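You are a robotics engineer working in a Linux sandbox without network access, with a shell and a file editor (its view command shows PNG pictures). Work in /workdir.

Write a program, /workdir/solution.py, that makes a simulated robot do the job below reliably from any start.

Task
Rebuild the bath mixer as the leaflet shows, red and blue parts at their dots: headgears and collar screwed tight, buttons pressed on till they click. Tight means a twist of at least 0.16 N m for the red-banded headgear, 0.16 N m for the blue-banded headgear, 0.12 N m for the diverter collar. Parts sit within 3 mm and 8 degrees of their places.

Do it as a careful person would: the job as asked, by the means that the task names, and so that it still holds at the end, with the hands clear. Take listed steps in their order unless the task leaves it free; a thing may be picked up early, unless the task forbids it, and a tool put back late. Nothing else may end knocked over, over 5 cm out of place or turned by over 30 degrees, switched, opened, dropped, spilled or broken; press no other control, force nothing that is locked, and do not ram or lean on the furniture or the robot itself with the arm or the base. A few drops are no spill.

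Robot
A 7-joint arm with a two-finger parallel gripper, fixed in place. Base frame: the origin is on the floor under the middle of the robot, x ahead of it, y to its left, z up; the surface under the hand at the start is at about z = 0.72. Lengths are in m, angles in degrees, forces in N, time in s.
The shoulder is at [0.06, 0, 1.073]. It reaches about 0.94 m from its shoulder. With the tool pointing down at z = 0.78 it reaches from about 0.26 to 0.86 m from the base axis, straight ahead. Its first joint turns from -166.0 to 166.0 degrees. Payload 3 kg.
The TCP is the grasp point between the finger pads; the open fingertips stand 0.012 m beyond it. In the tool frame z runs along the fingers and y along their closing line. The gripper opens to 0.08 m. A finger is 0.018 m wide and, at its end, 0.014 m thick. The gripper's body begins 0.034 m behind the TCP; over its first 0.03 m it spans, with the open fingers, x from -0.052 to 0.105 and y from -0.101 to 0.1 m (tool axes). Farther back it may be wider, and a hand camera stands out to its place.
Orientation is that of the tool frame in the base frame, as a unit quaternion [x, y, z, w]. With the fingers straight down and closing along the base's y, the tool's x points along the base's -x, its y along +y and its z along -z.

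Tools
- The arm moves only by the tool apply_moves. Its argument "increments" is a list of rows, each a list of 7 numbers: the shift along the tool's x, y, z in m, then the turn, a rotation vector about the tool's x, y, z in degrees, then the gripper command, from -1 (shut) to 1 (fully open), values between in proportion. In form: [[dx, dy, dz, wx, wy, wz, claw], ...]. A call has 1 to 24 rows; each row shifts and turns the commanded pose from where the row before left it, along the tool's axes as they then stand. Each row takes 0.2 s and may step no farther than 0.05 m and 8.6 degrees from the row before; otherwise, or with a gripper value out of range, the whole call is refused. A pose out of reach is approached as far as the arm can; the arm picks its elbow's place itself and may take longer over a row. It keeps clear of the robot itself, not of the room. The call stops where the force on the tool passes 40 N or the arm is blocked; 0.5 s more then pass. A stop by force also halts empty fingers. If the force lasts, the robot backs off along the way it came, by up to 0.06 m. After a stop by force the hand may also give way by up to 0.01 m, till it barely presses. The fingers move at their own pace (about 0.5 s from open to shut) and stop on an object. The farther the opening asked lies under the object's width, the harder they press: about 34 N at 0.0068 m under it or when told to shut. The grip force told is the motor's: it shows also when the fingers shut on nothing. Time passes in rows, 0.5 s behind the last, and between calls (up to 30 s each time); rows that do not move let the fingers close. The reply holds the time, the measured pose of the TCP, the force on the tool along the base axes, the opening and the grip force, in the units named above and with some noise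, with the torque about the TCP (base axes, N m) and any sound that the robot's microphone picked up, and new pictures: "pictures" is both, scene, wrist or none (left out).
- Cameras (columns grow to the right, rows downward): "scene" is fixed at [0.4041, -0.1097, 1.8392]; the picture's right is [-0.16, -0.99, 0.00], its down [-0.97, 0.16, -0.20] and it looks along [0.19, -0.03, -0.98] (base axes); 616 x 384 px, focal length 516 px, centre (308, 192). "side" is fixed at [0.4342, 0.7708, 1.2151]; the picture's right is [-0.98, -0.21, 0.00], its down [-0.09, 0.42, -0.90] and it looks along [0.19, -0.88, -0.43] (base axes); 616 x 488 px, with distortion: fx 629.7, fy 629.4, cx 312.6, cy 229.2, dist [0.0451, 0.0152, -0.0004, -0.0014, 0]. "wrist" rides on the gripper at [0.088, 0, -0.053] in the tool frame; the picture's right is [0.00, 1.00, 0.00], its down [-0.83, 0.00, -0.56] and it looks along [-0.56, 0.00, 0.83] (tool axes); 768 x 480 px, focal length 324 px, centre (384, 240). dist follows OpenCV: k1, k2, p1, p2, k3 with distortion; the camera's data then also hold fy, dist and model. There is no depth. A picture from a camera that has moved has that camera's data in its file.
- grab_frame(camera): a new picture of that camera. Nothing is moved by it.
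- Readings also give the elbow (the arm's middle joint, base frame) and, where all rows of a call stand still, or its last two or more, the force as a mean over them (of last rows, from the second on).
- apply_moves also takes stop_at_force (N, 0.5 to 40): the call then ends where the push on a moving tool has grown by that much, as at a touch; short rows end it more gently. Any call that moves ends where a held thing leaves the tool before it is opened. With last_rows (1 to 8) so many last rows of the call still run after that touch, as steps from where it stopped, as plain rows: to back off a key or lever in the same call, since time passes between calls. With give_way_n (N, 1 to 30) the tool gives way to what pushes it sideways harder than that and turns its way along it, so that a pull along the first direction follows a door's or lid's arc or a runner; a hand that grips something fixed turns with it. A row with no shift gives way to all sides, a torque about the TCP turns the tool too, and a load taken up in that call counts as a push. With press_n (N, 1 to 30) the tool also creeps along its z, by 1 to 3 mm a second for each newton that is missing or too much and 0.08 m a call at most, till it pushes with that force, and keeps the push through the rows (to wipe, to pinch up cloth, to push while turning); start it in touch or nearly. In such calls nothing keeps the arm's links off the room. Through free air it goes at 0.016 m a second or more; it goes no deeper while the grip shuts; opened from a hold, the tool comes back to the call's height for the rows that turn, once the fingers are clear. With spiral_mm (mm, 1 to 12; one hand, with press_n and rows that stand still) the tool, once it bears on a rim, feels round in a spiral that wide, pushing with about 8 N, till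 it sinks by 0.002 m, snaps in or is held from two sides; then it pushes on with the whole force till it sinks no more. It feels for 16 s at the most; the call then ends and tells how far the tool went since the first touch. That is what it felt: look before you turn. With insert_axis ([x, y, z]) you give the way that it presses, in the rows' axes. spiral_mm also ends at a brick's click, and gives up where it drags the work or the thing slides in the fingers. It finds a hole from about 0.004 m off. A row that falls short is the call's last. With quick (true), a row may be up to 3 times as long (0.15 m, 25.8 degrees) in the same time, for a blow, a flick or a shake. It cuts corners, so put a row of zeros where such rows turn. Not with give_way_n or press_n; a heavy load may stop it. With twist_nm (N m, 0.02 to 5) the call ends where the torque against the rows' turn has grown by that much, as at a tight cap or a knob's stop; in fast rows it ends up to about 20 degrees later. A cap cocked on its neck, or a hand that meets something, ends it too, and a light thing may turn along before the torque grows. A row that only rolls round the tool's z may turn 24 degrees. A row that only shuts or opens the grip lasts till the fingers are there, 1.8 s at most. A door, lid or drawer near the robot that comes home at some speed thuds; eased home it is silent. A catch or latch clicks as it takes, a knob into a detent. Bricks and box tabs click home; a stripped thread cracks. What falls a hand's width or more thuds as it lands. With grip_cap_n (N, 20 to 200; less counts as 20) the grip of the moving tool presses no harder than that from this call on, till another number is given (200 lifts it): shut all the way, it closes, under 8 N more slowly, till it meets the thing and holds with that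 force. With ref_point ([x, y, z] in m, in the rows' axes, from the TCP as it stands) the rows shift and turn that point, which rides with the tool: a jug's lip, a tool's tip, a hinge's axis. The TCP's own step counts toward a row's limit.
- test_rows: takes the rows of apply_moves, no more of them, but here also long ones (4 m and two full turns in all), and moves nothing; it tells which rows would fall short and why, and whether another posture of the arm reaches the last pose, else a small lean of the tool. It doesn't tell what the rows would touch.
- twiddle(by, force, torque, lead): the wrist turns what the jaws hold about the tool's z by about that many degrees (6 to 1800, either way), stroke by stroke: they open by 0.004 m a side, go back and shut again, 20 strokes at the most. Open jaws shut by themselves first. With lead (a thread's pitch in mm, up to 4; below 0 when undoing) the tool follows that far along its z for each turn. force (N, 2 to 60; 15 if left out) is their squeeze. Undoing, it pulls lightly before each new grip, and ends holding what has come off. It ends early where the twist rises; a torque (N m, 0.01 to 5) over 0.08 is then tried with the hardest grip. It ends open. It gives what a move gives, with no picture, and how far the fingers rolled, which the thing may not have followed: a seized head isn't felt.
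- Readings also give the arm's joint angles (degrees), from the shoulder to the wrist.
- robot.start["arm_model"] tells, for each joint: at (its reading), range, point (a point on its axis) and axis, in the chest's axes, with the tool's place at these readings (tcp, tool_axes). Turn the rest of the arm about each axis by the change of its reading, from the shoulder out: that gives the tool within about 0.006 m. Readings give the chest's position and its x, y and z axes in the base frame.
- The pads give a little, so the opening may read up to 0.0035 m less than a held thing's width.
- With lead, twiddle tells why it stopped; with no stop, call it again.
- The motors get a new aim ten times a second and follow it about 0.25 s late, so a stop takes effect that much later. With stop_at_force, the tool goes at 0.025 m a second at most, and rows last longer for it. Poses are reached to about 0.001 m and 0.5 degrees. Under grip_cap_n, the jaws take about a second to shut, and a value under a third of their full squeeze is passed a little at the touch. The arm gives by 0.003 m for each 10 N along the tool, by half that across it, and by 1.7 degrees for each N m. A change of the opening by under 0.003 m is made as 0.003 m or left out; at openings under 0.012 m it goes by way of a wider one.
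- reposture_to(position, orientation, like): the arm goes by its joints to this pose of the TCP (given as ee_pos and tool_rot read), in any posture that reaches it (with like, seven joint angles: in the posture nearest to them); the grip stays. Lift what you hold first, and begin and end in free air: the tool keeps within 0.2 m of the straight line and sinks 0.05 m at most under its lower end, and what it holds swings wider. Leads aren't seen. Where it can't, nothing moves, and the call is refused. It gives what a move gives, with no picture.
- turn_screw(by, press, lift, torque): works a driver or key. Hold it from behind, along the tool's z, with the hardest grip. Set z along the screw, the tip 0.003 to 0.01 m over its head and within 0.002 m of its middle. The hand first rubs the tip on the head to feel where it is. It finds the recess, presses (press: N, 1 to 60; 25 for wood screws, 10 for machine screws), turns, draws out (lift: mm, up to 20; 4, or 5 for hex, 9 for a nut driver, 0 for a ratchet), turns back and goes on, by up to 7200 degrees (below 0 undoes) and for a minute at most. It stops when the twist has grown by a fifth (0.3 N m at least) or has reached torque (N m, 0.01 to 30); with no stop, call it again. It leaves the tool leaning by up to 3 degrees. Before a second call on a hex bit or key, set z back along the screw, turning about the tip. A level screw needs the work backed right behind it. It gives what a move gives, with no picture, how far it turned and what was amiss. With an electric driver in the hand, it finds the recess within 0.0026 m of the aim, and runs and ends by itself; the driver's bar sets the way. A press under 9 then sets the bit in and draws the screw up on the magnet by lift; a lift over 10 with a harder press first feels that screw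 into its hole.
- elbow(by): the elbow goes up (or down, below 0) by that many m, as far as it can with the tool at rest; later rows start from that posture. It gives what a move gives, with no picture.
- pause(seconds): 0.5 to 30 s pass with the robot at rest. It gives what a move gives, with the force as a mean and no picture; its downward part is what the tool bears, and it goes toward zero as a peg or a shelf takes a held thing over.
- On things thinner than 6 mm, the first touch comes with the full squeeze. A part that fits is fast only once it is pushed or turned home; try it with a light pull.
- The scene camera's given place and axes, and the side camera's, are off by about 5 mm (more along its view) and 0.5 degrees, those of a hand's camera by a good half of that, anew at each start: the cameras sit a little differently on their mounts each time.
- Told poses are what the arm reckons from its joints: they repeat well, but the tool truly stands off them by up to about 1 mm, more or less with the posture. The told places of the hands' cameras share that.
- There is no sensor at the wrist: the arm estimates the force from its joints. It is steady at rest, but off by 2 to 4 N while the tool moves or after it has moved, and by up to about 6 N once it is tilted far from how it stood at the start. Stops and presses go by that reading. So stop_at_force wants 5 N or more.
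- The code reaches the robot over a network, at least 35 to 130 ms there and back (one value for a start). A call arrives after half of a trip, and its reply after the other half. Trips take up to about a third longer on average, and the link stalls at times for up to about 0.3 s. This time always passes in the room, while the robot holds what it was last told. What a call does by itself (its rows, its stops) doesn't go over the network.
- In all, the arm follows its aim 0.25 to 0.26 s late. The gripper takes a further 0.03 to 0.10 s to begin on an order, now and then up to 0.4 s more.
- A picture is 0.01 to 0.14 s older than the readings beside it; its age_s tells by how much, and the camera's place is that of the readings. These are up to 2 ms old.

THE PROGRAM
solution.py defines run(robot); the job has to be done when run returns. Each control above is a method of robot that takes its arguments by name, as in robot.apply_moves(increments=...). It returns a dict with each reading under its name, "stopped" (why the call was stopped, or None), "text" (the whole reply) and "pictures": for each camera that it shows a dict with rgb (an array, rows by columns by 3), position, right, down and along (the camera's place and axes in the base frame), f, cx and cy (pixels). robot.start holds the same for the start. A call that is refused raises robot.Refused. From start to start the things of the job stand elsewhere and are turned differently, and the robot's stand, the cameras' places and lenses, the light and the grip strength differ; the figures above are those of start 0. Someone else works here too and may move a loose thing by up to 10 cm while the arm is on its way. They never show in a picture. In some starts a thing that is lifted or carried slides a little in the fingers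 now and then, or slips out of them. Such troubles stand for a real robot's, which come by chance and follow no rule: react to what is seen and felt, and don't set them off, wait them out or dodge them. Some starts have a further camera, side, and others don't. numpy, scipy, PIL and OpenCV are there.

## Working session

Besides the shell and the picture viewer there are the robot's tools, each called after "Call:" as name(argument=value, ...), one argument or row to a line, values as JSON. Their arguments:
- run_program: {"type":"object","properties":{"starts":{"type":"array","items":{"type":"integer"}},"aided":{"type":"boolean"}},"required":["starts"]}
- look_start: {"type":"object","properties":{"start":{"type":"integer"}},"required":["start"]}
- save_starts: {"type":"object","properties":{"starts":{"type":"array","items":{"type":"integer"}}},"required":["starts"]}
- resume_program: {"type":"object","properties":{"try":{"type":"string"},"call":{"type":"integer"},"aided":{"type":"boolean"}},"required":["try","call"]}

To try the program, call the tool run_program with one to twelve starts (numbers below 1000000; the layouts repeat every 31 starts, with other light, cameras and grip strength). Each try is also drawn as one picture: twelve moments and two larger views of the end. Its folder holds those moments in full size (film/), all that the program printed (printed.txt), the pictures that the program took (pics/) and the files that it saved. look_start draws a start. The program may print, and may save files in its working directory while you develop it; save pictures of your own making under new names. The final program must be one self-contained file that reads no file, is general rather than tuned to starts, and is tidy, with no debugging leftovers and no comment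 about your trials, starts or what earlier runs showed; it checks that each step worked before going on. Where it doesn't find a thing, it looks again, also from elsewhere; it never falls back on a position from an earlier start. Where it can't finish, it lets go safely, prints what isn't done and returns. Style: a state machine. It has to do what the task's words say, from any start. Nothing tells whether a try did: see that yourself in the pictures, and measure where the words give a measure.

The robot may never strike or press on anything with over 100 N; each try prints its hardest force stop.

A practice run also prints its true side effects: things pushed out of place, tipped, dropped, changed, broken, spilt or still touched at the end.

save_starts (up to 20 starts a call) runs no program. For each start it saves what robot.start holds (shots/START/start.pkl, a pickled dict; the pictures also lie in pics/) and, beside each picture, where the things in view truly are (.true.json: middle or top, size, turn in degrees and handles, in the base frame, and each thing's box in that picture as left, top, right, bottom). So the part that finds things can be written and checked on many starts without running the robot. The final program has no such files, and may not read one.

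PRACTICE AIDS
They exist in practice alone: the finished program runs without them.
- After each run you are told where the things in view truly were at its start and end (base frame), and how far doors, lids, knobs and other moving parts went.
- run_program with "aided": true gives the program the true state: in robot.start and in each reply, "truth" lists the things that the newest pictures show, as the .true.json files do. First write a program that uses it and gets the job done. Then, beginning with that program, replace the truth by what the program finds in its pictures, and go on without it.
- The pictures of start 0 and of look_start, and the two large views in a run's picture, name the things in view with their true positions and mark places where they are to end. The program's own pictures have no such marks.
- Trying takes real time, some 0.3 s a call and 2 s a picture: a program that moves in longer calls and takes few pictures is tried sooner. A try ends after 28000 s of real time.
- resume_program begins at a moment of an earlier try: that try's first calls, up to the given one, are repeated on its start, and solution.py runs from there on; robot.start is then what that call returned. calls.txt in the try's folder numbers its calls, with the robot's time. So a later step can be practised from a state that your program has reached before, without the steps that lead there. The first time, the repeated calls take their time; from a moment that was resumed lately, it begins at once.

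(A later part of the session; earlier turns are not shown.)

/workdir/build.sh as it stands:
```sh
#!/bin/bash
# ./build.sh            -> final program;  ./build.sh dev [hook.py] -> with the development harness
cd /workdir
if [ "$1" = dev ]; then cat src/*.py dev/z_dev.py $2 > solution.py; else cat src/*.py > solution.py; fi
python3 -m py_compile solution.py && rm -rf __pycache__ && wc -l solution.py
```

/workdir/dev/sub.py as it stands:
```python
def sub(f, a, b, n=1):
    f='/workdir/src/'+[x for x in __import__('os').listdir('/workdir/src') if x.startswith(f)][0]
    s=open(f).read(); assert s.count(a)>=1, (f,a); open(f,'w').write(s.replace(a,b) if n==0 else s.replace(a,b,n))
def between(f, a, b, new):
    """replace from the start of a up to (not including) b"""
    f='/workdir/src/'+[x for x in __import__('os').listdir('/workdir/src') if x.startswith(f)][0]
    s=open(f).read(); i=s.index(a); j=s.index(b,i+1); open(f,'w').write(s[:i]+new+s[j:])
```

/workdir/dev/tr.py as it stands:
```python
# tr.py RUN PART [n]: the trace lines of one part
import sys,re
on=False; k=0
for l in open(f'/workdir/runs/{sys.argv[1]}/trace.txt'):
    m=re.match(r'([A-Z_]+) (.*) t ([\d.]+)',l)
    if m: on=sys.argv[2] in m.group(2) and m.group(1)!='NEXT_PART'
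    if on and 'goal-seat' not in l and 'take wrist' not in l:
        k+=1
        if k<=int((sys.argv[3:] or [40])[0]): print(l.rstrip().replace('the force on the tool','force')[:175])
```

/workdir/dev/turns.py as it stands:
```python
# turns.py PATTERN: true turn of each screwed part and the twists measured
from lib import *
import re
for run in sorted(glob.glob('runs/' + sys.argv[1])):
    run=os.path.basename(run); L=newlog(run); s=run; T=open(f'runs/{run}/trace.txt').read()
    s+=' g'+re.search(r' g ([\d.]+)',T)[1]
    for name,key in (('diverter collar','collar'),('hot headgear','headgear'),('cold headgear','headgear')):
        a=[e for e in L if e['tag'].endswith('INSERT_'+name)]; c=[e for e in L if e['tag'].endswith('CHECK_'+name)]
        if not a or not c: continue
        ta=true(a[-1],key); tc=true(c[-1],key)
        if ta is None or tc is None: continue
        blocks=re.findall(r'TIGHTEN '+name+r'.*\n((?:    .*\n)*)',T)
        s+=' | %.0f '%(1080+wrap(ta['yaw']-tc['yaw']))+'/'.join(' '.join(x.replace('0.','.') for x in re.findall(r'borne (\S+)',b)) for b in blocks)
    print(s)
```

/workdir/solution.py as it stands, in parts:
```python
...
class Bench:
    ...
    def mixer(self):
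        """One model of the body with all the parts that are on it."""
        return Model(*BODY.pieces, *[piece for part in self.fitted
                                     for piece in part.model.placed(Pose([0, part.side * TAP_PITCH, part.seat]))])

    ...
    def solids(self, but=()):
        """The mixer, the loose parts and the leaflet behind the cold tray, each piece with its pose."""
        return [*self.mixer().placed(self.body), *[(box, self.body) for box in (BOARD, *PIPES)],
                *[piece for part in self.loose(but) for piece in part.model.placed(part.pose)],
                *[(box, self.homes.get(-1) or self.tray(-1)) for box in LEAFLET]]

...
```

```bash
cd /workdir; rm -rf tmp/src_034; cp -r src tmp/src_034; ./py dev/turns.py '034_*'; grep -h -B12 -A22 "slipped" runs/034_start57/trace.txt | cut -c1-150 | head -50; grep -c "" runs/034_start57/trace.txt; for s in 32 58; do python3 dev/tr.py 034_start$s "hot button" 20 | cut -c1-140; done
```

```text
034_start32 g38.8 | 1080 .12 .16 .74 .74 .48 | 1092 .03 .59 .19 .67 .67 | 1096 .02 .02 .48 .63 .66
034_start33 g24.6 | 1077 .01 .18 .20 .39 .33 .29 | 1090 .00 .27 .03 .24 .32 .25 | 1090 .00 .13 .21 .31 .48 .41
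034_start34 g42.0 | 1080 .00 .17 .33 .66 .53 | 1093 .00 .54 .53 .48 | 1097 .01 .23 .54 .60 .74
034_start42 g29.9 | 1076 .08 .16 .30 .19 .22 .11 .51 | 1092 .04 .08 .13 .41 .44 .12 -.15 .50 | 1085 -.02 .13 .36 .40 .50
034_start44 g28.3 | 1080 .13 .19 .16 .48 .39 .27 | 1092 .02 .23 .19 .11 .21 .08 .62 .35 .34 | 1091 .08 .50 .48 .33
034_start45 g30.9 | 1080 .13 .10 .44 .41 .33 | 1088 .03 .28 .24 .15 -.20 .51 | 1092 .09 .31 .33 .45
034_start51 g23.1 | 1080 -.04 .10 .32 .32 .27 | 1089 -.03 .25 .29 .46 | 1092 -.01 .32 .37 .35
034_start52 g21.2 | 1079 -.02 .26 .42 .07 .23 | 1090 .15 .09 .24 .02 .03 .31 .17 .14 .23 .02 -.05 .43 | 1090 .00 -.23 .22 .50 .21 .41 .29
034_start55 g26.3 | 1074 .01 .16 .33 .29 .22 | 1090 .18 .35 .31 .41 | 1091 -.01 .24 .34 .14 -.08 .43 .25
034_start56 g26.3 | 1080 .08 .02 .22 .35 .31 | 1089 .25 .26 .51 | 1092 -.03 .31 .30 .08 -.27 .49
034_start57 g0.8 | 1080 .11 .13 .29 .54 .47 | 1088 .02 .14 .42 .44 .32 | 1091 .01 .19 .54 .63 .64
034_start58 g26.2 | 1083 .28 .24 .17 .16 .04 .33 | 1092 .13 .24 .29 .35 .25 | 1091 .01 .17 .23 .32 .35 .35
FIND_BODY  t 0.0
MEASURE_BODY  t 8.1
    body [637.9 -63.  719.9] 2.0 mount [ 2.4  2.   1.7  2.7 -2.5 -2.3]
NEXT_PART  t 30.7
SURVEY diverter piston t 30.7
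    leads #11 ['err [-2.  1.  0.] tilt 0 yaw -91.0 lean 0']
MEASURE diverter piston t 35.9
    pin #14 0.76 z 3.7 lean 0.0 yaw -2.0 err [-0.7  1.  -0.3] tilt 0 yaw -91.0
PICK diverter piston t 45.8
    grip wrist -2 tilt 0 open 28 cost 0.0 room 18.4
    gripped [-0.3  0.  33.2] w 0.0 g 0.8
CARRY diverter piston t 62.8
>>> The diverter piston slipped out of the fingers.
SEARCH diverter piston t 64.6
    leads #17 ['err [ 0.5  1.5 -2. ] tilt 0 yaw -92.0 lean 0', 'err [-77.8 -87.2   9.8] tilt 0 yaw -92.0 lean 95']
MEASURE diverter piston t 67.9
    pin #20 0.76 z 3.8 lean 0.0 yaw -2.0 err [-0.1  1.3 -0.2] tilt 0 yaw -92.0
    any #20 0.76 z 3.8 lean 0.2 yaw -1.5 err [-0.1  1.3 -0.2] tilt 0 yaw -92.0
PICK diverter piston t 78.2
    grip wrist -1 tilt 0 open 28 cost 0.0 room 19.5
    gripped [-0.3  0.  33.4] w 11.7 g 34.3
CARRY diverter piston t 106.7
    held #23 0.56 [-0.3  0.  33.4] lean 0.2 w 11.7 err [-0.2  0.8  0.2] tilt 0 yaw -110.0
    goal-seat [-0.2 -0.2  0. ] F [2.4, -3.4, -1.8]
INSERT diverter piston t 110.9
    held #24 0.48 [-0.3  0.  33.4] lean 0.2 w 11.7 err [-0.3  0.5  0.1] tilt 0 yaw -110.0
    stop in row 12: the force on the tool c  F [0.8, -3.9, -1.1] T 0.02 wrist -2 w 11.7 z 0.8352 foot 81.9
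    goal-seat [ 0.1 -0.1  0. ] F [1.7, -4.3, -3.1]
PRESS diverter piston t 127.8
    stop in row 20: the force on the tool c  F [1.8, -4.2, 2.2] T 0.1 wrist -2 w 0.0 z 0.8486 
CHECK diverter piston t 138.1
    on_ #27 0.51 z 69.8 lean 0.0 yaw 0.0 err [ 0.3  1.2 -0.2] tilt 3 yaw -109.0
>>> The diverter piston is fitted.
NEXT_PART diverter piston t 146.7
SURVEY diverter collar t 146.7
--
    stop in row 5: the force on the tool ch  F [1.7, -4.3, -2.2] T 0.02 wrist -3 w 42.9 z 0.8398 foot 99.6
    goal-seat [ 0.3 -0.3  0. ] F [2.3, -2.4, -3.1]
CHECK cold shroud t 1031.6
    on_ #127 0.61 z 74.6 lean 0.0 yaw 0.0 err [-0.8  0.4  0.1] tilt 0 yaw -76.0
>>> The cold shroud is fitted.
NEXT_PART cold shroud t 1039.9
SURVEY hot handle t 1039.9
    leads #128 ['err [-1.5  1.5  0. ] tilt 0 yaw -46.0 lean 0']
MEASURE hot handle t 1045.7
    pin #131 0.55 z 3.6 lean 0.0 yaw 43.0 err [-0.8  1.2 -0.4] tilt 0 yaw -46.0
PICK hot handle t 1055.3
    grip wrist -22 tilt 0 open 47 cost 0.0 room 16.5
>>> The hot handle slipped out of the fingers.
SEARCH hot handle t 1073.3
346
SURVEY hot button t 1156.9
    leads #143 ['err [-1.  -1.5  0. ] tilt 0 yaw 153.0 lean 0']
MEASURE hot button t 1162.7
    pin #146 0.88 z 3.8 lean 0.0 yaw 43.2 err [-0.9 -0.4 -0.2] tilt 0 yaw 153.0
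PICK hot button t 1173.0
    grip wrist -18 tilt 0 open 36 cost 6.0 room -0.8
    gripped [-2.6  0.  14.1] w 18.8 g 38.7
CARRY hot button t 1191.1
    held #149 0.48 [-2.6  0.  14.1] lean 0.2 w 18.8 err [-0.6 -0.9 -0.5] tilt 0 yaw 160.0
INSERT hot button t 1195.9
    held #150 0.46 [-2.6  0.  14.1] lean 0.2 w 18.8 err [-0.7 -0.9  0. ] tilt 0 yaw 160.0
PRESS hot button t 1210.3
    stop in row 20: force c snap F [-2.5, -1.4, 7.5] T -0.03 wrist 1 w 0.0 z 0.8732
CHECK hot button t 1221.0
    on_ #153 0.68 z 128.3 lean 0.0 yaw 0.0 err [-1.  -0.3 -0.7] tilt 0 yaw 159.0
>>> The hot button is fitted.
SURVEY hot button t 1152.5
    leads #147 ['err [-1.5 -0.5  0. ] tilt 0 yaw 32.0 lean 0']
MEASURE hot button t 1157.5
    pin #150 0.88 z 3.2 lean 0.0 yaw 36.1 err [-0.9 -0.3 -0.8] tilt 0 yaw 32.0
PICK hot button t 1166.8
    grip wrist 1 tilt 0 open 36 cost 0.0 room 33.6
    gripped [ 0.4  0.  14.5] w 19.5 g 26.2
CARRY hot button t 1181.8
    held #153 0.50 [ 0.4  0.  14.5] lean 0.0 w 19.5 err [-0.3 -0.3 -1.3] tilt 0 yaw 16.0
INSERT hot button t 1186.2
    held #154 0.51 [ 0.4  0.  14.5] lean 0.0 w 19.5 err [-0.4 -0.4 -1.8] tilt 0 yaw 16.0
PRESS hot button t 1199.9
    stop in row 20: force c snap F [-2.9, -1.0, 6.0] T 0.02 wrist -1 w 0.0 z 0.8732
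CHECK hot button t 1210.3
    on_ #157 0.72 z 127.6 lean 0.0 yaw 0.0 err [-0.9  0.  -1.4] tilt 0 yaw 15.0
>>> The hot button is fitted.
```

View /workdir/runs/034_start32/film.png

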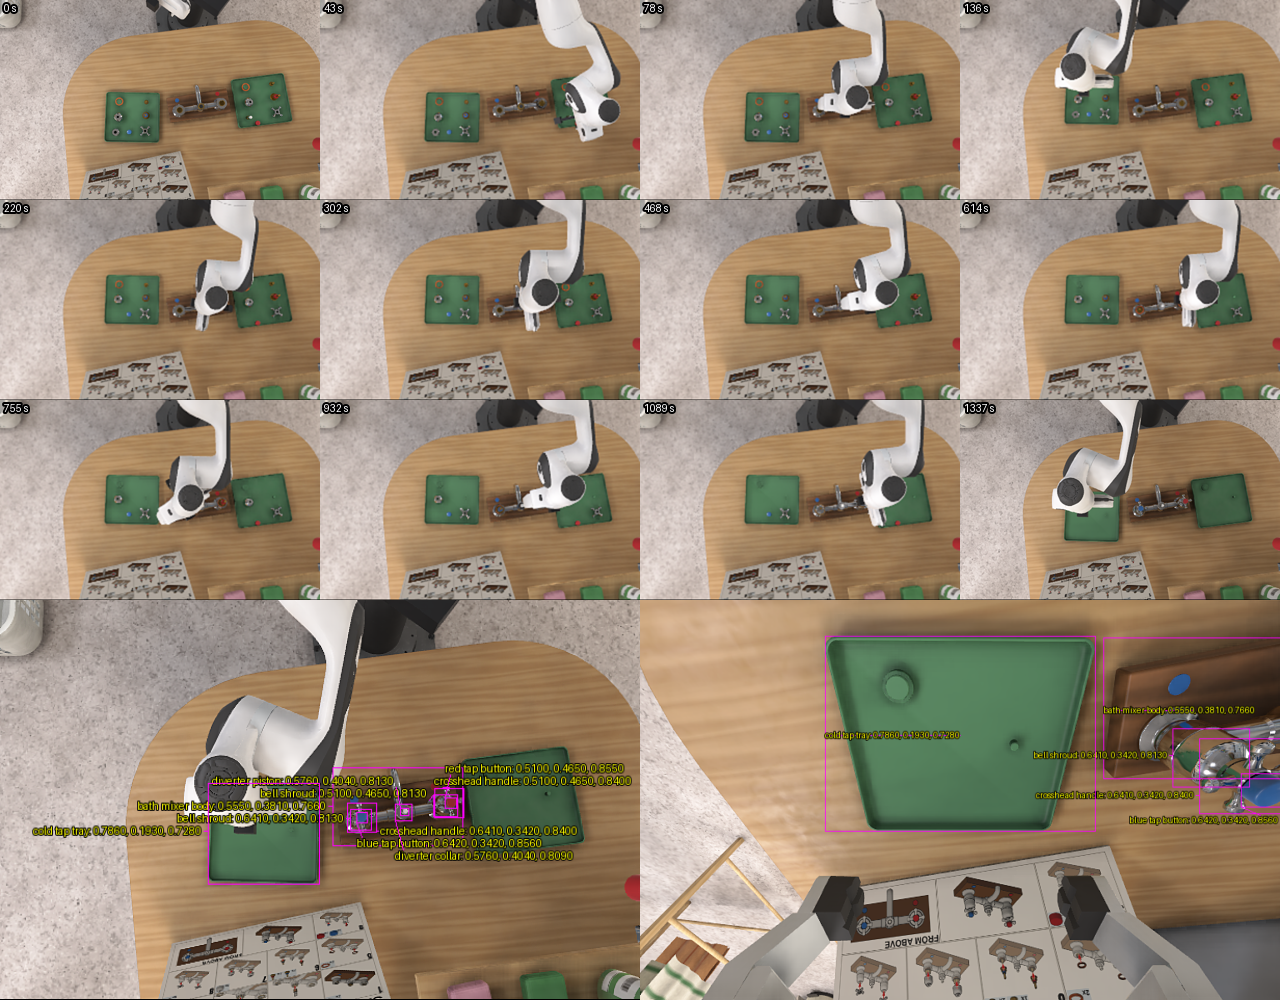

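```bash
cd /workdir && ./py - <<'EOF'
from sub import *
sub('f','''each piece with its pose."""
        return [*self.mixer()''','''each piece with its pose."""
        if self.body is None:
            return []
        return [*self.mixer()''')
EOF
./build.sh && grep -n -i "truth\|debug\|inject\|open(\|pickle\|start [0-9]\|TODO" solution.py; grep -n "print(" solution.py; md5sum solution.py; cp solution.py tmp/final_a.py
```

```text
1687 solution.py
1182:        print("Not done: " + ", ".join(missing) + "." if missing else "The mixer is rebuilt.")
1190:                print(f"A move was stopped in {state.name}.")
1196:            print(f"The {self.part.name} slipped out of the fingers.")
1626:                print(f"The {part.name} bears a twist of {np.median(proofs):.2f} N m.")
1667:            print(f"The {part.name} is fitted.")
2699173503cc701b55988da54fb35bb7  solution.py
```

Call:
run_program(
  starts=[100,101,102,103,104,105,106,107,108,109,110,111],
)

```text
start 100: the program ran to its end; ended at 1266 s after 826 calls; force stops 0; side effects: none; picture: runs/035_start100/film.png
truly, at the start (base frame, m): bath mixer body middle [0.633, -0.113, 0.766], turned -92.0 degrees; tap jumper middle [0.58, 0.22, 0.737], turned -90.0 degrees; fibre sealing ring middle [0.58, 0.1, 0.734], turned -90.0 degrees; bell shroud middle [0.65, 0.1, 0.742], turned -90.0 degrees; crosshead handle middle [0.708, 0.218, 0.732], turned -45.0 degrees; tap jumper middle [0.58, -0.36, 0.737], turned -90.0 degrees; fibre sealing ring middle [0.58, -0.48, 0.734], turned -90.0 degrees; bell shroud middle [0.65, -0.48, 0.742], turned -90.0 degrees; crosshead handle middle [0.708, -0.362, 0.732], turned -45.0 degrees; diverter piston middle [0.716, 0.088, 0.747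], turned -90.0 degrees; red-banded headgear middle [0.64, 0.22, 0.754], turned -90.0 degrees; red tap button middle [0.739, 0.137, 0.73], turned -112.0 degrees; blue-banded headgear middle [0.64, -0.36, 0.754], turned -90.0 degrees; blue tap button middle [0.714, -0.432, 0.73], turned -90.0 degrees; diverter collar middle [0.716, -0.492, 0.731], turned -90.0 degrees; hot tap tray middle [0.648, 0.16, 0.728], turned -90.0 degrees
truly, at the end (base frame, m): bath mixer body middle [0.633, -0.114, 0.766], turned -92.0 degrees; tap jumper middle [0.667, -0.025, 0.802], turned -112.0 degrees; fibre sealing ring middle [0.666, -0.025, 0.797], turned -102.0 degrees; bell shroud middle [0.666, -0.025, 0.813], turned -72.0 degrees; crosshead handle middle [0.665, -0.025, 0.84], turned -91.0 degrees; tap jumper middle [0.661, -0.205, 0.802], turned -72.0 degrees; fibre sealing ring middle [0.661, -0.205, 0.797], turned -69.0 degrees; bell shroud middle [0.66, -0.205, 0.813], turned -71.0 degrees; crosshead handle middle [0.661, -0.205, 0.84], turned -92.0 degrees; diverter piston middle [0.664, -0.115, 0.813], turned -113.0 degrees; red-banded headgear middle [0.666, -0.025, 0.826], turned -80.0 degrees; red tap button middle [0.666, -0.025, 0.856], turned -113.0 degrees; blue-banded headgear middle [0.661, -0.205, 0.826], turned -56.0 degrees; blue tap button middle [0.661, -0.205, 0.855], turned -71.0 degrees; diverter collar middle [0.663, -0.115, 0.809], turned -31.0 degrees; cold tap tray middle [0.646, -0.42, 0.728], turned -90.0 degrees
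The diverter piston is fitted.
The diverter collar bears a twist of 0.60 N m.
The diverter collar is fitted.
The hot jumper is fitted.
The cold jumper is fitted.
The hot ring is fitted.
The cold ring is fitted.
The hot headgear bears a twist of 0.43 N m.
The hot headgear is fitted.
The cold headgear bears a twist of 0.47 N m.
The cold headgear is fitted.
The hot shroud is fitted.
The cold shroud is fitted.
The hot handle is fitted.
The cold handle is fitted.
The hot button is fitted.
The cold button is fitted.
The mixer is rebuilt.

start 101: the program ran to its end; ended at 1206 s after 790 calls; force stops 0; side effects: none; picture: runs/035_start101/film.png
truly, at the start (base frame, m): bath mixer body middle [0.624, -0.044, 0.766], turned -89.0 degrees; tap jumper middle [0.58, 0.32, 0.737], turned -90.0 degrees; fibre sealing ring middle [0.58, 0.2, 0.734], turned -90.0 degrees; bell shroud middle [0.654, 0.215, 0.742], turned 147.0 degrees; crosshead handle middle [0.708, 0.318, 0.732], turned -45.0 degrees; tap jumper middle [0.58, -0.26, 0.737], turned -90.0 degrees; fibre sealing ring middle [0.58, -0.38, 0.734], turned -90.0 degrees; bell shroud middle [0.65, -0.38, 0.742], turned -90.0 degrees; crosshead handle middle [0.708, -0.262, 0.732], turned -45.0 degrees; diverter piston middle [0.716, 0.188, 0.747], turned -90.0 degrees; red-banded headgear middle [0.64, 0.32, 0.754], turned -90.0 degrees; red tap button middle [0.733, 0.245, 0.73], turned -73.0 degrees; blue-banded headgear middle [0.64, -0.26, 0.754], turned -90.0 degrees; blue tap button middle [0.714, -0.332, 0.73], turned -90.0 degrees; diverter collar middle [0.716, -0.392, 0.731], turned -90.0 degrees; hot tap tray middle [0.648, 0.26, 0.728], turned -90.0 degrees
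truly, at the end (base frame, m): bath mixer body middle [0.624, -0.044, 0.766], turned -89.0 degrees; tap jumper middle [0.654, 0.047, 0.802], turned -118.0 degrees; fibre sealing ring middle [0.653, 0.047, 0.797], turned -110.0 degrees; bell shroud middle [0.653, 0.047, 0.813], turned 126.0 degrees; crosshead handle middle [0.653, 0.047, 0.84], turned 1.0 degrees; tap jumper middle [0.656, -0.134, 0.802], turned -69.0 degrees; fibre sealing ring middle [0.656, -0.134, 0.797], turned -69.0 degrees; bell shroud middle [0.655, -0.133, 0.813], turned -69.0 degrees; crosshead handle middle [0.655, -0.133, 0.84], turned -91.0 degrees; diverter piston middle [0.654, -0.044, 0.813], turned -118.0 degrees; red-banded headgear middle [0.653, 0.046, 0.826], turned -93.0 degrees; red tap button middle [0.654, 0.046, 0.856], turned -74.0 degrees; blue-banded headgear middle [0.655, -0.134, 0.826], turned -43.0 degrees; blue tap button middle [0.655, -0.134, 0.855], turned -81.0 degrees; diverter collar middle [0.654, -0.044, 0.809], turned -49.0 degrees; cold tap tray middle [0.648, -0.32, 0.728], turned -90.0 degrees
The diverter piston is fitted.
The diverter collar bears a twist of 0.42 N m.
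The diverter collar is fitted.
The hot jumper is fitted.
The cold jumper is fitted.
The hot ring is fitted.
The cold ring is fitted.
The hot headgear bears a twist of 0.57 N m.
The hot headgear is fitted.
The cold headgear bears a twist of 0.51 N m.
The cold headgear is fitted.
The hot shroud is fitted.
The cold shroud is fitted.
The hot handle is fitted.
The cold handle is fitted.
The hot button is fitted.
The cold button is fitted.
The mixer is rebuilt.

start 102: the program ran to its end; ended at 1179 s after 781 calls; force stops 0; side effects: none; picture: runs/035_start102/film.png
truly, at the start (base frame, m): bath mixer body middle [0.626, -0.031, 0.766], turned -97.0 degrees; tap jumper middle [0.58, 0.32, 0.737], turned -90.0 degrees; fibre sealing ring middle [0.58, 0.2, 0.734], turned -90.0 degrees; bell shroud middle [0.658, 0.228, 0.742], turned 24.0 degrees; crosshead handle middle [0.708, 0.318, 0.732], turned -45.0 degrees; tap jumper middle [0.58, -0.26, 0.737], turned -90.0 degrees; fibre sealing ring middle [0.58, -0.38, 0.734], turned -90.0 degrees; bell shroud middle [0.65, -0.38, 0.742], turned -90.0 degrees; crosshead handle middle [0.708, -0.262, 0.732], turned -45.0 degrees; diverter piston middle [0.716, 0.188, 0.747], turned -90.0 degrees; red-banded headgear middle [0.64, 0.32, 0.754], turned -90.0 degrees; red tap button middle [0.742, 0.232, 0.73], turned -155.0 degrees; blue-banded headgear middle [0.64, -0.26, 0.754], turned -90.0 degrees; blue tap button middle [0.727, -0.336, 0.73], turned 13.0 degrees; diverter collar middle [0.716, -0.392, 0.731], turned -90.0 degrees; hot tap tray middle [0.648, 0.26, 0.728], turned -90.0 degrees
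truly, at the end (base frame, m): bath mixer body middle [0.625, -0.031, 0.766], turned -97.0 degrees; tap jumper middle [0.666, 0.055, 0.802], turned -117.0 degrees; fibre sealing ring middle [0.667, 0.054, 0.797], turned -107.0 degrees; bell shroud middle [0.668, 0.055, 0.813], turned 7.0 degrees; crosshead handle middle [0.667, 0.054, 0.84], turned -6.0 degrees; tap jumper middle [0.645, -0.123, 0.802], turned -68.0 degrees; fibre sealing ring middle [0.645, -0.124, 0.797], turned -57.0 degrees; bell shroud middle [0.644, -0.123, 0.813], turned -68.0 degrees; crosshead handle middle [0.644, -0.124, 0.84], turned -98.0 degrees; diverter piston middle [0.656, -0.034, 0.813], turned -105.0 degrees; red-banded headgear middle [0.667, 0.055, 0.826], turned -89.0 degrees; red tap button middle [0.667, 0.055, 0.855], turned -175.0 degrees; blue-banded headgear middle [0.645, -0.124, 0.826], turned -53.0 degrees; blue tap button middle [0.645, -0.124, 0.856], turned 15.0 degrees; diverter collar middle [0.656, -0.034, 0.809], turned -57.0 degrees; cold tap tray middle [0.648, -0.32, 0.728], turned -90.0 degrees
The diverter piston is fitted.
The diverter collar bears a twist of 0.53 N m.
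The diverter collar is fitted.
The hot jumper is fitted.
The cold jumper is fitted.
The hot ring is fitted.
The cold ring is fitted.
The hot headgear bears a twist of 0.39 N m.
The hot headgear is fitted.
The cold headgear bears a twist of 0.67 N m.
The cold headgear is fitted.
The hot shroud is fitted.
The cold shroud is fitted.
The hot handle is fitted.
The cold handle is fitted.
The hot button is fitted.
The cold button is fitted.
The mixer is rebuilt.

start 103: the program ran to its end; ended at 1360 s after 836 calls; force stops 0; side effects: none; picture: runs/035_start103/film.png
truly, at the start (base frame, m): bath mixer body middle [0.595, 0.426, 0.766], turned -41.0 degrees; tap jumper middle [0.29, 0.601, 0.737], turned -45.0 degrees; fibre sealing ring middle [0.375, 0.516, 0.734], turned -45.0 degrees; bell shroud middle [0.424, 0.566, 0.742], turned -45.0 degrees; crosshead handle middle [0.382, 0.69, 0.732], turned 0.0 degrees; tap jumper middle [0.7, 0.191, 0.737], turned -45.0 degrees; fibre sealing ring middle [0.785, 0.106, 0.734], turned -45.0 degrees; bell shroud middle [0.834, 0.155, 0.742], turned -45.0 degrees; crosshead handle middle [0.792, 0.28, 0.732], turned 0.0 degrees; diverter piston middle [0.48, 0.604, 0.747], turned -45.0 degrees; red-banded headgear middle [0.332, 0.643, 0.754], turned -45.0 degrees; red tap button middle [0.436, 0.645, 0.73], turned -45.0 degrees; blue-banded headgear middle [0.743, 0.233, 0.754], turned -45.0 degrees; blue tap button middle [0.875, 0.242, 0.73], turned 71.0 degrees; diverter collar middle [0.89, 0.194, 0.731], turned -45.0 degrees
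truly, at the end (base frame, m): bath mixer body middle [0.596, 0.426, 0.766], turned -41.0 degrees; tap jumper middle [0.548, 0.508, 0.802], turned -66.0 degrees; fibre sealing ring middle [0.548, 0.508, 0.797], turned -56.0 degrees; bell shroud middle [0.548, 0.508, 0.813], turned -56.0 degrees; crosshead handle middle [0.548, 0.507, 0.84], turned -42.0 degrees; tap jumper middle [0.684, 0.391, 0.802], turned -26.0 degrees; fibre sealing ring middle [0.684, 0.391, 0.797], turned -25.0 degrees; bell shroud middle [0.684, 0.39, 0.813], turned -25.0 degrees; crosshead handle middle [0.684, 0.39, 0.84], turned -42.0 degrees; diverter piston middle [0.616, 0.449, 0.813], turned -76.0 degrees; red-banded headgear middle [0.547, 0.508, 0.826], turned -40.0 degrees; red tap button middle [0.547, 0.508, 0.855], turned -61.0 degrees; blue-banded headgear middle [0.684, 0.391, 0.826], turned 3.0 degrees; blue tap button middle [0.684, 0.391, 0.856], turned 60.0 degrees; diverter collar middle [0.616, 0.449, 0.809], turned -46.0 degrees; cold tap tray middle [0.79, 0.195, 0.728], turned -45.0 degrees
The diverter piston is fitted.
The diverter collar bears a twist of 0.32 N m.
The diverter collar is fitted.
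The hot jumper is fitted.
The cold jumper is fitted.
The hot ring is fitted.
The cold ring is fitted.
The hot headgear bears a twist of 0.51 N m.
The hot headgear is fitted.
The cold headgear bears a twist of 0.29 N m.
The cold headgear is fitted.
The hot shroud is fitted.
The cold shroud is fitted.
The hot handle is fitted.
The cold handle is fitted.
The hot button is fitted.
The cold button is fitted.
The mixer is rebuilt.

start 104: the program ran to its end; ended at 1438 s after 896 calls; force stops 0; side effects: none; picture: runs/035_start104/film.png
truly, at the start (base frame, m): bath mixer body middle [0.492, 0.44, 0.766], turned -38.0 degrees; tap jumper middle [0.221, 0.698, 0.737], turned -52.0 degrees; fibre sealing ring middle [0.295, 0.604, 0.734], turned -52.0 degrees; bell shroud middle [0.35, 0.647, 0.742], turned -52.0 degrees; crosshead handle middle [0.323, 0.776, 0.732], turned -7.0 degrees; tap jumper middle [0.629, 0.262, 0.737], turned -45.0 degrees; fibre sealing ring middle [0.714, 0.177, 0.734], turned -45.0 degrees; bell shroud middle [0.764, 0.226, 0.742], turned -45.0 degrees; crosshead handle middle [0.721, 0.351, 0.732], turned 0.0 degrees; diverter piston middle [0.41, 0.678, 0.747], turned -52.0 degrees; red-banded headgear middle [0.268, 0.735, 0.754], turned -52.0 degrees; red tap button middle [0.385, 0.718, 0.73], turned 94.0 degrees; blue-banded headgear middle [0.672, 0.304, 0.754], turned -45.0 degrees; blue tap button middle [0.775, 0.305, 0.73], turned -45.0 degrees; diverter collar middle [0.819, 0.264, 0.731], turned -45.0 degrees
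truly, at the end (base frame, m): bath mixer body middle [0.492, 0.441, 0.766], turned -38.0 degrees; tap jumper middle [0.439, 0.52, 0.802], turned -81.0 degrees; fibre sealing ring middle [0.44, 0.521, 0.797], turned -70.0 degrees; bell shroud middle [0.44, 0.521, 0.813], turned -71.0 degrees; crosshead handle middle [0.44, 0.521, 0.84], turned 51.0 degrees; tap jumper middle [0.582, 0.409, 0.802], turned -18.0 degrees; fibre sealing ring middle [0.582, 0.41, 0.797], turned -13.0 degrees; bell shroud middle [0.582, 0.41, 0.813], turned -32.0 degrees; crosshead handle middle [0.582, 0.41, 0.84], turned -39.0 degrees; diverter piston middle [0.511, 0.465, 0.813], turned -69.0 degrees; red-banded headgear middle [0.44, 0.52, 0.826], turned -43.0 degrees; red tap button middle [0.44, 0.521, 0.856], turned 69.0 degrees; blue-banded headgear middle [0.582, 0.41, 0.826], turned -4.0 degrees; blue tap button middle [0.582, 0.41, 0.855], turned -24.0 degrees; diverter collar middle [0.511, 0.465, 0.809], turned 30.0 degrees; cold tap tray middle [0.72, 0.264, 0.728], turned -46.0 degrees
The diverter piston is fitted.
The diverter collar bears a twist of 0.37 N m.
The diverter collar is fitted.
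The hot jumper is fitted.
The cold jumper is fitted.
The hot ring is fitted.
The cold ring is fitted.
The hot headgear bears a twist of 0.41 N m.
The hot headgear is fitted.
The cold headgear bears a twist of 0.28 N m.
The cold headgear is fitted.
The hot shroud is fitted.
The cold shroud is fitted.
The hot handle slipped out of the fingers.
The hot handle is fitted.
The cold handle is fitted.
The hot button is fitted.
The cold button is fitted.
The mixer is rebuilt.

start 105: the program ran to its end; ended at 1346 s after 849 calls; force stops 0; side effects: none; picture: runs/035_start105/film.png
truly, at the start (base frame, m): bath mixer body middle [0.516, 0.491, 0.766], turned -49.0 degrees; tap jumper middle [0.219, 0.672, 0.737], turned -45.0 degrees; fibre sealing ring middle [0.304, 0.587, 0.734], turned -45.0 degrees; bell shroud middle [0.325, 0.649, 0.742], turned -38.0 degrees; crosshead handle middle [0.311, 0.761, 0.732], turned 0.0 degrees; tap jumper middle [0.632, 0.277, 0.737], turned -49.0 degrees; fibre sealing ring middle [0.71, 0.186, 0.734], turned -49.0 degrees; bell shroud middle [0.763, 0.232, 0.742], turned -49.0 degrees; crosshead handle middle [0.731, 0.359, 0.732], turned -4.0 degrees; diverter piston middle [0.409, 0.675, 0.747], turned -45.0 degrees; red-banded headgear middle [0.262, 0.714, 0.754], turned -45.0 degrees; red tap button middle [0.365, 0.716, 0.73], turned -45.0 degrees; blue-banded headgear middle [0.678, 0.316, 0.754], turned -49.0 degrees; blue tap button middle [0.781, 0.31, 0.73], turned -49.0 degrees; diverter collar middle [0.821, 0.266, 0.731], turned -49.0 degrees
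truly, at the end (base frame, m): bath mixer body middle [0.517, 0.491, 0.766], turned -49.0 degrees; tap jumper middle [0.481, 0.579, 0.802], turned -73.0 degrees; fibre sealing ring middle [0.481, 0.578, 0.797], turned -64.0 degrees; bell shroud middle [0.481, 0.579, 0.813], turned -56.0 degrees; crosshead handle middle [0.481, 0.579, 0.84], turned 43.0 degrees; tap jumper middle [0.6, 0.444, 0.802], turned -28.0 degrees; fibre sealing ring middle [0.6, 0.444, 0.797], turned -18.0 degrees; bell shroud middle [0.6, 0.444, 0.813], turned -30.0 degrees; crosshead handle middle [0.6, 0.444, 0.84], turned -50.0 degrees; red-banded headgear middle [0.481, 0.579, 0.826], turned 1.0 degrees; red tap button middle [0.481, 0.579, 0.855], turned -63.0 degrees; blue-banded headgear middle [0.6, 0.444, 0.826], turned -8.0 degrees; blue tap button middle [0.6, 0.444, 0.856], turned -28.0 degrees; diverter collar middle [0.54, 0.511, 0.809], turned 33.0 degrees; cold tap tray middle [0.721, 0.274, 0.728], turned -49.0 degrees; mixer leaflet middle [0.944, 0.437, 0.853], turned -43.0 degrees
The diverter piston is fitted.
The diverter collar bears a twist of 0.55 N m.
The diverter collar is fitted.
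The hot jumper is fitted.
The cold jumper is fitted.
The hot ring is fitted.
The cold ring is fitted.
The hot headgear slipped out of the fingers.
The hot headgear bears a twist of 0.42 N m.
The hot headgear is fitted.
The cold headgear bears a twist of 0.30 N m.
The cold headgear is fitted.
The hot shroud is fitted.
The cold shroud is fitted.
The hot handle is fitted.
The cold handle is fitted.
The hot button is fitted.
The cold button is fitted.
The mixer is rebuilt.

start 106: the program ran to its end; ended at 1327 s after 839 calls; force stops 0; side effects: none; picture: runs/035_start106/film.png
truly, at the start (base frame, m): bath mixer body middle [0.504, 0.478, 0.766], turned -41.0 degrees; tap jumper middle [0.219, 0.672, 0.737], turned -45.0 degrees; fibre sealing ring middle [0.304, 0.587, 0.734], turned -45.0 degrees; bell shroud middle [0.343, 0.655, 0.742], turned -77.0 degrees; crosshead handle middle [0.311, 0.761, 0.732], turned 0.0 degrees; tap jumper middle [0.629, 0.261, 0.737], turned -45.0 degrees; fibre sealing ring middle [0.714, 0.177, 0.734], turned -45.0 degrees; bell shroud middle [0.764, 0.226, 0.742], turned -45.0 degrees; crosshead handle middle [0.721, 0.351, 0.732], turned 0.0 degrees; diverter piston middle [0.409, 0.674, 0.747], turned -45.0 degrees; red-banded headgear middle [0.262, 0.714, 0.754], turned -45.0 degrees; red tap button middle [0.371, 0.708, 0.73], turned 22.0 degrees; blue-banded headgear middle [0.672, 0.304, 0.754], turned -45.0 degrees; blue tap button middle [0.781, 0.312, 0.73], turned 143.0 degrees; diverter collar middle [0.819, 0.264, 0.731], turned -45.0 degrees; hot tap tray middle [0.31, 0.677, 0.728], turned -45.0 degrees
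truly, at the end (base frame, m): bath mixer body middle [0.503, 0.478, 0.766], turned -41.0 degrees; tap jumper middle [0.456, 0.56, 0.802], turned -76.0 degrees; fibre sealing ring middle [0.456, 0.56, 0.797], turned -66.0 degrees; bell shroud middle [0.456, 0.561, 0.813], turned -88.0 degrees; crosshead handle middle [0.456, 0.561, 0.84], turned 49.0 degrees; tap jumper middle [0.592, 0.441, 0.802], turned -25.0 degrees; fibre sealing ring middle [0.592, 0.442, 0.797], turned -16.0 degrees; bell shroud middle [0.592, 0.442, 0.813], turned -26.0 degrees; crosshead handle middle [0.592, 0.442, 0.84], turned -42.0 degrees; diverter piston middle [0.523, 0.501, 0.813], turned -62.0 degrees; red-banded headgear middle [0.456, 0.56, 0.826], turned -29.0 degrees; red tap button middle [0.456, 0.56, 0.855], turned 9.0 degrees; blue-banded headgear middle [0.591, 0.442, 0.826], turned -7.0 degrees; blue tap button middle [0.592, 0.442, 0.856], turned 164.0 degrees; diverter collar middle [0.524, 0.501, 0.809], turned 34.0 degrees; cold tap tray middle [0.719, 0.264, 0.728], turned -45.0 degrees
The diverter piston is fitted.
The diverter collar bears a twist of 0.39 N m.
The diverter collar is fitted.
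The hot jumper is fitted.
The cold jumper is fitted.
The hot ring is fitted.
The cold ring is fitted.
The hot headgear bears a twist of 0.29 N m.
The hot headgear is fitted.
The cold headgear bears a twist of 0.31 N m.
The cold headgear is fitted.
The hot shroud is fitted.
The cold shroud is fitted.
The hot handle is fitted.
The cold handle is fitted.
The hot button is fitted.
The cold button is fitted.
The mixer is rebuilt.

start 107: the program ran to its end; ended at 1330 s after 825 calls; force stops 0; side effects: none; picture: runs/035_start107/film.png
truly, at the start (base frame, m): bath mixer body middle [0.547, 0.486, 0.766], turned -44.0 degrees; tap jumper middle [0.219, 0.672, 0.737], turned -45.0 degrees; fibre sealing ring middle [0.304, 0.587, 0.734], turned -45.0 degrees; bell shroud middle [0.354, 0.636, 0.742], turned -45.0 degrees; crosshead handle middle [0.311, 0.761, 0.732], turned 0.0 degrees; tap jumper middle [0.629, 0.261, 0.737], turned -45.0 degrees; fibre sealing ring middle [0.714, 0.177, 0.734], turned -45.0 degrees; bell shroud middle [0.754, 0.247, 0.742], turned 131.0 degrees; crosshead handle middle [0.721, 0.351, 0.732], turned 0.0 degrees; diverter piston middle [0.409, 0.674, 0.747], turned -45.0 degrees; red-banded headgear middle [0.262, 0.714, 0.754], turned -45.0 degrees; red tap button middle [0.365, 0.716, 0.73], turned -45.0 degrees; blue-banded headgear middle [0.672, 0.304, 0.754], turned -45.0 degrees; blue tap button middle [0.785, 0.295, 0.73], turned -25.0 degrees; diverter collar middle [0.819, 0.264, 0.731], turned -45.0 degrees; hot tap tray middle [0.31, 0.677, 0.728], turned -45.0 degrees
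truly, at the end (base frame, m): bath mixer body middle [0.546, 0.485, 0.766], turned -44.0 degrees; tap jumper middle [0.502, 0.57, 0.802], turned -69.0 degrees; fibre sealing ring middle [0.503, 0.57, 0.797], turned -59.0 degrees; bell shroud middle [0.502, 0.57, 0.813], turned -59.0 degrees; crosshead handle middle [0.502, 0.569, 0.84], turned 45.0 degrees; tap jumper middle [0.632, 0.445, 0.802], turned -40.0 degrees; fibre sealing ring middle [0.632, 0.445, 0.797], turned -19.0 degrees; bell shroud middle [0.632, 0.445, 0.813], turned 146.0 degrees; crosshead handle middle [0.631, 0.445, 0.84], turned -46.0 degrees; diverter piston middle [0.567, 0.508, 0.813], turned -55.0 degrees; red-banded headgear middle [0.502, 0.57, 0.826], turned -31.0 degrees; red tap button middle [0.502, 0.57, 0.855], turned -59.0 degrees; blue-banded headgear middle [0.632, 0.445, 0.826], turned -23.0 degrees; blue tap button middle [0.632, 0.445, 0.855], turned -9.0 degrees; diverter collar middle [0.567, 0.507, 0.809], turned 31.0 degrees; cold tap tray middle [0.718, 0.265, 0.728], turned -45.0 degrees
The diverter piston is fitted.
The diverter collar bears a twist of 0.46 N m.
The diverter collar is fitted.
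The hot jumper is fitted.
The cold jumper is fitted.
The hot ring is fitted.
The cold ring is fitted.
The hot headgear bears a twist of 0.52 N m.
The hot headgear is fitted.
The cold headgear bears a twist of 0.37 N m.
The cold headgear is fitted.
The hot shroud is fitted.
The cold shroud is fitted.
The hot handle is fitted.
The cold handle is fitted.
The hot button is fitted.
The cold button is fitted.
The mixer is rebuilt.

start 108: the program ran to its end; ended at 1258 s after 804 calls; force stops 0; side effects: none; picture: runs/035_start108/film.png
truly, at the start (base frame, m): bath mixer body middle [0.684, 0.008, 0.766], turned -96.0 degrees; tap jumper middle [0.592, 0.395, 0.737], turned -99.0 degrees; fibre sealing ring middle [0.572, 0.276, 0.734], turned -99.0 degrees; bell shroud middle [0.641, 0.265, 0.742], turned -99.0 degrees; crosshead handle middle [0.735, 0.371, 0.732], turned 102.0 degrees; tap jumper middle [0.58, -0.21, 0.737], turned -90.0 degrees; fibre sealing ring middle [0.58, -0.33, 0.734], turned -90.0 degrees; bell shroud middle [0.65, -0.33, 0.742], turned -90.0 degrees; crosshead handle middle [0.708, -0.212, 0.732], turned -45.0 degrees; diverter piston middle [0.705, 0.243, 0.747], turned -99.0 degrees; red-banded headgear middle [0.651, 0.385, 0.754], turned -99.0 degrees; red tap button middle [0.711, 0.281, 0.73], turned -13.0 degrees; blue-banded headgear middle [0.64, -0.21, 0.754], turned -90.0 degrees; blue tap button middle [0.72, -0.291, 0.73], turned -36.0 degrees; diverter collar middle [0.716, -0.342, 0.731], turned -90.0 degrees; cold tap tray middle [0.648, -0.27, 0.728], turned -90.0 degrees
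truly, at the end (base frame, m): bath mixer body middle [0.685, 0.007, 0.766], turned -95.0 degrees; tap jumper middle [0.724, 0.093, 0.802], turned -137.0 degrees; fibre sealing ring middle [0.723, 0.094, 0.797], turned -125.0 degrees; bell shroud middle [0.723, 0.094, 0.813], turned -126.0 degrees; crosshead handle middle [0.724, 0.094, 0.84], turned 177.0 degrees; tap jumper middle [0.707, -0.085, 0.802], turned -74.0 degrees; fibre sealing ring middle [0.708, -0.085, 0.797], turned -66.0 degrees; bell shroud middle [0.707, -0.085, 0.813], turned -66.0 degrees; crosshead handle middle [0.707, -0.085, 0.84], turned -97.0 degrees; diverter piston middle [0.716, 0.004, 0.813], turned -116.0 degrees; red-banded headgear middle [0.724, 0.094, 0.826], turned -96.0 degrees; red tap button middle [0.724, 0.094, 0.855], turned -15.0 degrees; blue-banded headgear middle [0.707, -0.085, 0.826], turned -50.0 degrees; blue tap button middle [0.707, -0.085, 0.855], turned -19.0 degrees; diverter collar middle [0.715, 0.004, 0.809], turned -15.0 degrees; cold tap tray middle [0.648, -0.27, 0.728], turned -90.0 degrees
The diverter piston is fitted.
The diverter collar bears a twist of 0.33 N m.
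The diverter collar is fitted.
The hot jumper is fitted.
The cold jumper is fitted.
The hot ring is fitted.
The cold ring is fitted.
The hot headgear bears a twist of 0.33 N m.
The hot headgear is fitted.
The cold headgear bears a twist of 0.45 N m.
The cold headgear is fitted.
The hot shroud is fitted.
The cold shroud is fitted.
The hot handle is fitted.
The cold handle is fitted.
The hot button is fitted.
The cold button is fitted.
The mixer is rebuilt.

start 109: the program ran to its end; ended at 1236 s after 811 calls; force stops 0; side effects: none; picture: runs/035_start109/film.png
truly, at the start (base frame, m): bath mixer body middle [0.614, 0.015, 0.766], turned -98.0 degrees; tap jumper middle [0.58, 0.37, 0.737], turned -90.0 degrees; fibre sealing ring middle [0.58, 0.25, 0.734], turned -90.0 degrees; bell shroud middle [0.65, 0.25, 0.742], turned -90.0 degrees; crosshead handle middle [0.708, 0.368, 0.732], turned -45.0 degrees; tap jumper middle [0.58, -0.21, 0.737], turned -90.0 degrees; fibre sealing ring middle [0.58, -0.33, 0.734], turned -90.0 degrees; bell shroud middle [0.65, -0.33, 0.742], turned -90.0 degrees; crosshead handle middle [0.708, -0.212, 0.732], turned -45.0 degrees; diverter piston middle [0.716, 0.238, 0.747], turned -90.0 degrees; red-banded headgear middle [0.64, 0.37, 0.754], turned -90.0 degrees; red tap button middle [0.727, 0.3, 0.73], turned 52.0 degrees; blue-banded headgear middle [0.64, -0.21, 0.754], turned -90.0 degrees; blue tap button middle [0.735, -0.295, 0.73], turned -42.0 degrees; diverter collar middle [0.716, -0.342, 0.731], turned -90.0 degrees; hot tap tray middle [0.648, 0.31, 0.728], turned -90.0 degrees
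truly, at the end (base frame, m): bath mixer body middle [0.614, 0.014, 0.766], turned -98.0 degrees; tap jumper middle [0.657, 0.099, 0.802], turned -116.0 degrees; fibre sealing ring middle [0.657, 0.099, 0.797], turned -108.0 degrees; bell shroud middle [0.657, 0.099, 0.813], turned -97.0 degrees; crosshead handle middle [0.657, 0.099, 0.84], turned -8.0 degrees; tap jumper middle [0.633, -0.079, 0.802], turned -79.0 degrees; fibre sealing ring middle [0.632, -0.079, 0.797], turned -68.0 degrees; bell shroud middle [0.632, -0.08, 0.813], turned -68.0 degrees; crosshead handle middle [0.632, -0.08, 0.84], turned -9.0 degrees; diverter piston middle [0.645, 0.01, 0.813], turned -107.0 degrees; red-banded headgear middle [0.657, 0.099, 0.826], turned -81.0 degrees; red tap button middle [0.657, 0.099, 0.855], turned 53.0 degrees; blue-banded headgear middle [0.632, -0.079, 0.826], turned -52.0 degrees; blue tap button middle [0.632, -0.079, 0.855], turned -44.0 degrees; diverter collar middle [0.645, 0.01, 0.809], turned -61.0 degrees; cold tap tray middle [0.648, -0.27, 0.728], turned -90.0 degrees
The diverter piston is fitted.
The diverter collar bears a twist of 0.31 N m.
The diverter collar is fitted.
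The hot jumper is fitted.
The cold jumper is fitted.
The hot ring is fitted.
The cold ring is fitted.
The hot headgear bears a twist of 0.41 N m.
The hot headgear is fitted.
The cold headgear bears a twist of 0.41 N m.
The cold headgear is fitted.
The hot shroud is fitted.
The cold shroud is fitted.
The hot handle is fitted.
The cold handle is fitted.
The hot button is fitted.
The cold button is fitted.
The mixer is rebuilt.

start 110: the program ran to its end; ended at 1465 s after 928 calls; force stops 0; side effects: none; picture: runs/035_start110/film.png
truly, at the start (base frame, m): bath mixer body middle [0.704, -0.075, 0.766], turned -91.0 degrees; tap jumper middle [0.68, 0.27, 0.737], turned -90.0 degrees; fibre sealing ring middle [0.68, 0.15, 0.734], turned -90.0 degrees; bell shroud middle [0.732, 0.19, 0.742], turned 90.0 degrees; crosshead handle middle [0.808, 0.268, 0.732], turned -45.0 degrees; tap jumper middle [0.68, -0.31, 0.737], turned -90.0 degrees; fibre sealing ring middle [0.68, -0.43, 0.734], turned -90.0 degrees; bell shroud middle [0.708, -0.37, 0.742], turned -164.0 degrees; crosshead handle middle [0.808, -0.312, 0.732], turned -45.0 degrees; diverter piston middle [0.816, 0.138, 0.747], turned -90.0 degrees; red-banded headgear middle [0.74, 0.27, 0.754], turned -90.0 degrees; red tap button middle [0.837, 0.181, 0.73], turned 135.0 degrees; blue-banded headgear middle [0.74, -0.31, 0.754], turned -90.0 degrees; blue tap button middle [0.814, -0.382, 0.73], turned -90.0 degrees; diverter collar middle [0.816, -0.442, 0.731], turned -90.0 degrees
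truly, at the end (base frame, m): bath mixer body middle [0.705, -0.077, 0.766], turned -91.0 degrees; tap jumper middle [0.738, 0.012, 0.802], turned -110.0 degrees; fibre sealing ring middle [0.738, 0.012, 0.797], turned -102.0 degrees; bell shroud middle [0.738, 0.012, 0.813], turned 69.0 degrees; crosshead handle middle [0.738, 0.012, 0.84], turned -3.0 degrees; tap jumper middle [0.734, -0.167, 0.802], turned -72.0 degrees; fibre sealing ring middle [0.734, -0.168, 0.797], turned -122.0 degrees; bell shroud middle [0.734, -0.168, 0.813], turned -136.0 degrees; crosshead handle middle [0.734, -0.168, 0.84], turned -93.0 degrees; diverter piston middle [0.736, -0.078, 0.813], turned -113.0 degrees; red-banded headgear middle [0.738, 0.012, 0.826], turned -80.0 degrees; red tap button middle [0.738, 0.012, 0.855], turned 133.0 degrees; blue-banded headgear middle [0.733, -0.168, 0.826], turned -41.0 degrees; blue tap button middle [0.733, -0.168, 0.855], turned -72.0 degrees; diverter collar middle [0.736, -0.078, 0.809], turned -20.0 degrees; cold tap tray middle [0.746, -0.371, 0.728], turned -90.0 degrees
The diverter piston is fitted.
The diverter collar bears a twist of 0.26 N m.
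The diverter collar is fitted.
The hot jumper is fitted.
The cold jumper is fitted.
The hot ring is fitted.
The cold ring is fitted.
The hot headgear bears a twist of 0.32 N m.
The hot headgear is fitted.
The cold headgear bears a twist of 0.27 N m.
The cold headgear is fitted.
The hot shroud is fitted.
The cold shroud is fitted.
The hot handle is fitted.
The cold handle is fitted.
The hot button is fitted.
The cold button is fitted.
The mixer is rebuilt.

start 111: the program ran to its end; ended at 1333 s after 861 calls; force stops 0; side effects: none; picture: runs/035_start111/film.png
truly, at the start (base frame, m): bath mixer body middle [0.654, -0.065, 0.766], turned -89.0 degrees; tap jumper middle [0.58, 0.27, 0.737], turned -90.0 degrees; fibre sealing ring middle [0.58, 0.15, 0.734], turned -90.0 degrees; bell shroud middle [0.65, 0.15, 0.742], turned -90.0 degrees; crosshead handle middle [0.708, 0.268, 0.732], turned -45.0 degrees; tap jumper middle [0.58, -0.31, 0.737], turned -90.0 degrees; fibre sealing ring middle [0.58, -0.43, 0.734], turned -90.0 degrees; bell shroud middle [0.642, -0.404, 0.742], turned 25.0 degrees; crosshead handle middle [0.708, -0.312, 0.732], turned -45.0 degrees; diverter piston middle [0.716, 0.138, 0.747], turned -90.0 degrees; red-banded headgear middle [0.64, 0.27, 0.754], turned -90.0 degrees; red tap button middle [0.727, 0.175, 0.73], turned -33.0 degrees; blue-banded headgear middle [0.64, -0.31, 0.754], turned -90.0 degrees; blue tap button middle [0.732, -0.385, 0.73], turned -18.0 degrees; diverter collar middle [0.716, -0.442, 0.731], turned -90.0 degrees; cold tap tray middle [0.648, -0.37, 0.728], turned -90.0 degrees
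truly, at the end (base frame, m): bath mixer body middle [0.653, -0.064, 0.766], turned -89.0 degrees; tap jumper middle [0.682, 0.027, 0.802], turned -118.0 degrees; fibre sealing ring middle [0.682, 0.026, 0.797], turned -107.0 degrees; bell shroud middle [0.682, 0.026, 0.813], turned -79.0 degrees; crosshead handle middle [0.682, 0.026, 0.84], turned 1.0 degrees; tap jumper middle [0.685, -0.154, 0.802], turned -78.0 degrees; fibre sealing ring middle [0.686, -0.154, 0.797], turned -79.0 degrees; bell shroud middle [0.686, -0.154, 0.813], turned 56.0 degrees; crosshead handle middle [0.685, -0.154, 0.84], turned -88.0 degrees; diverter piston middle [0.684, -0.064, 0.813], turned -110.0 degrees; red-banded headgear middle [0.682, 0.026, 0.826], turned -81.0 degrees; red tap button middle [0.682, 0.026, 0.855], turned -42.0 degrees; blue-banded headgear middle [0.686, -0.154, 0.826], turned -53.0 degrees; blue tap button middle [0.686, -0.154, 0.856], turned -36.0 degrees; diverter collar middle [0.684, -0.064, 0.809], turned -30.0 degrees; cold tap tray middle [0.645, -0.37, 0.728], turned -90.0 degrees
The diverter piston is fitted.
The diverter collar bears a twist of 0.47 N m.
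The diverter collar is fitted.
The hot jumper is fitted.
The cold jumper is fitted.
The hot ring is fitted.
The cold ring is fitted.
The hot headgear bears a twist of 0.44 N m.
The hot headgear is fitted.
The cold headgear bears a twist of 0.41 N m.
The cold headgear is fitted.
The hot shroud is fitted.
The cold shroud is fitted.
The hot handle is fitted.
The cold handle is fitted.
The hot button is fitted.
The cold button is fitted.
The mixer is rebuilt.
```

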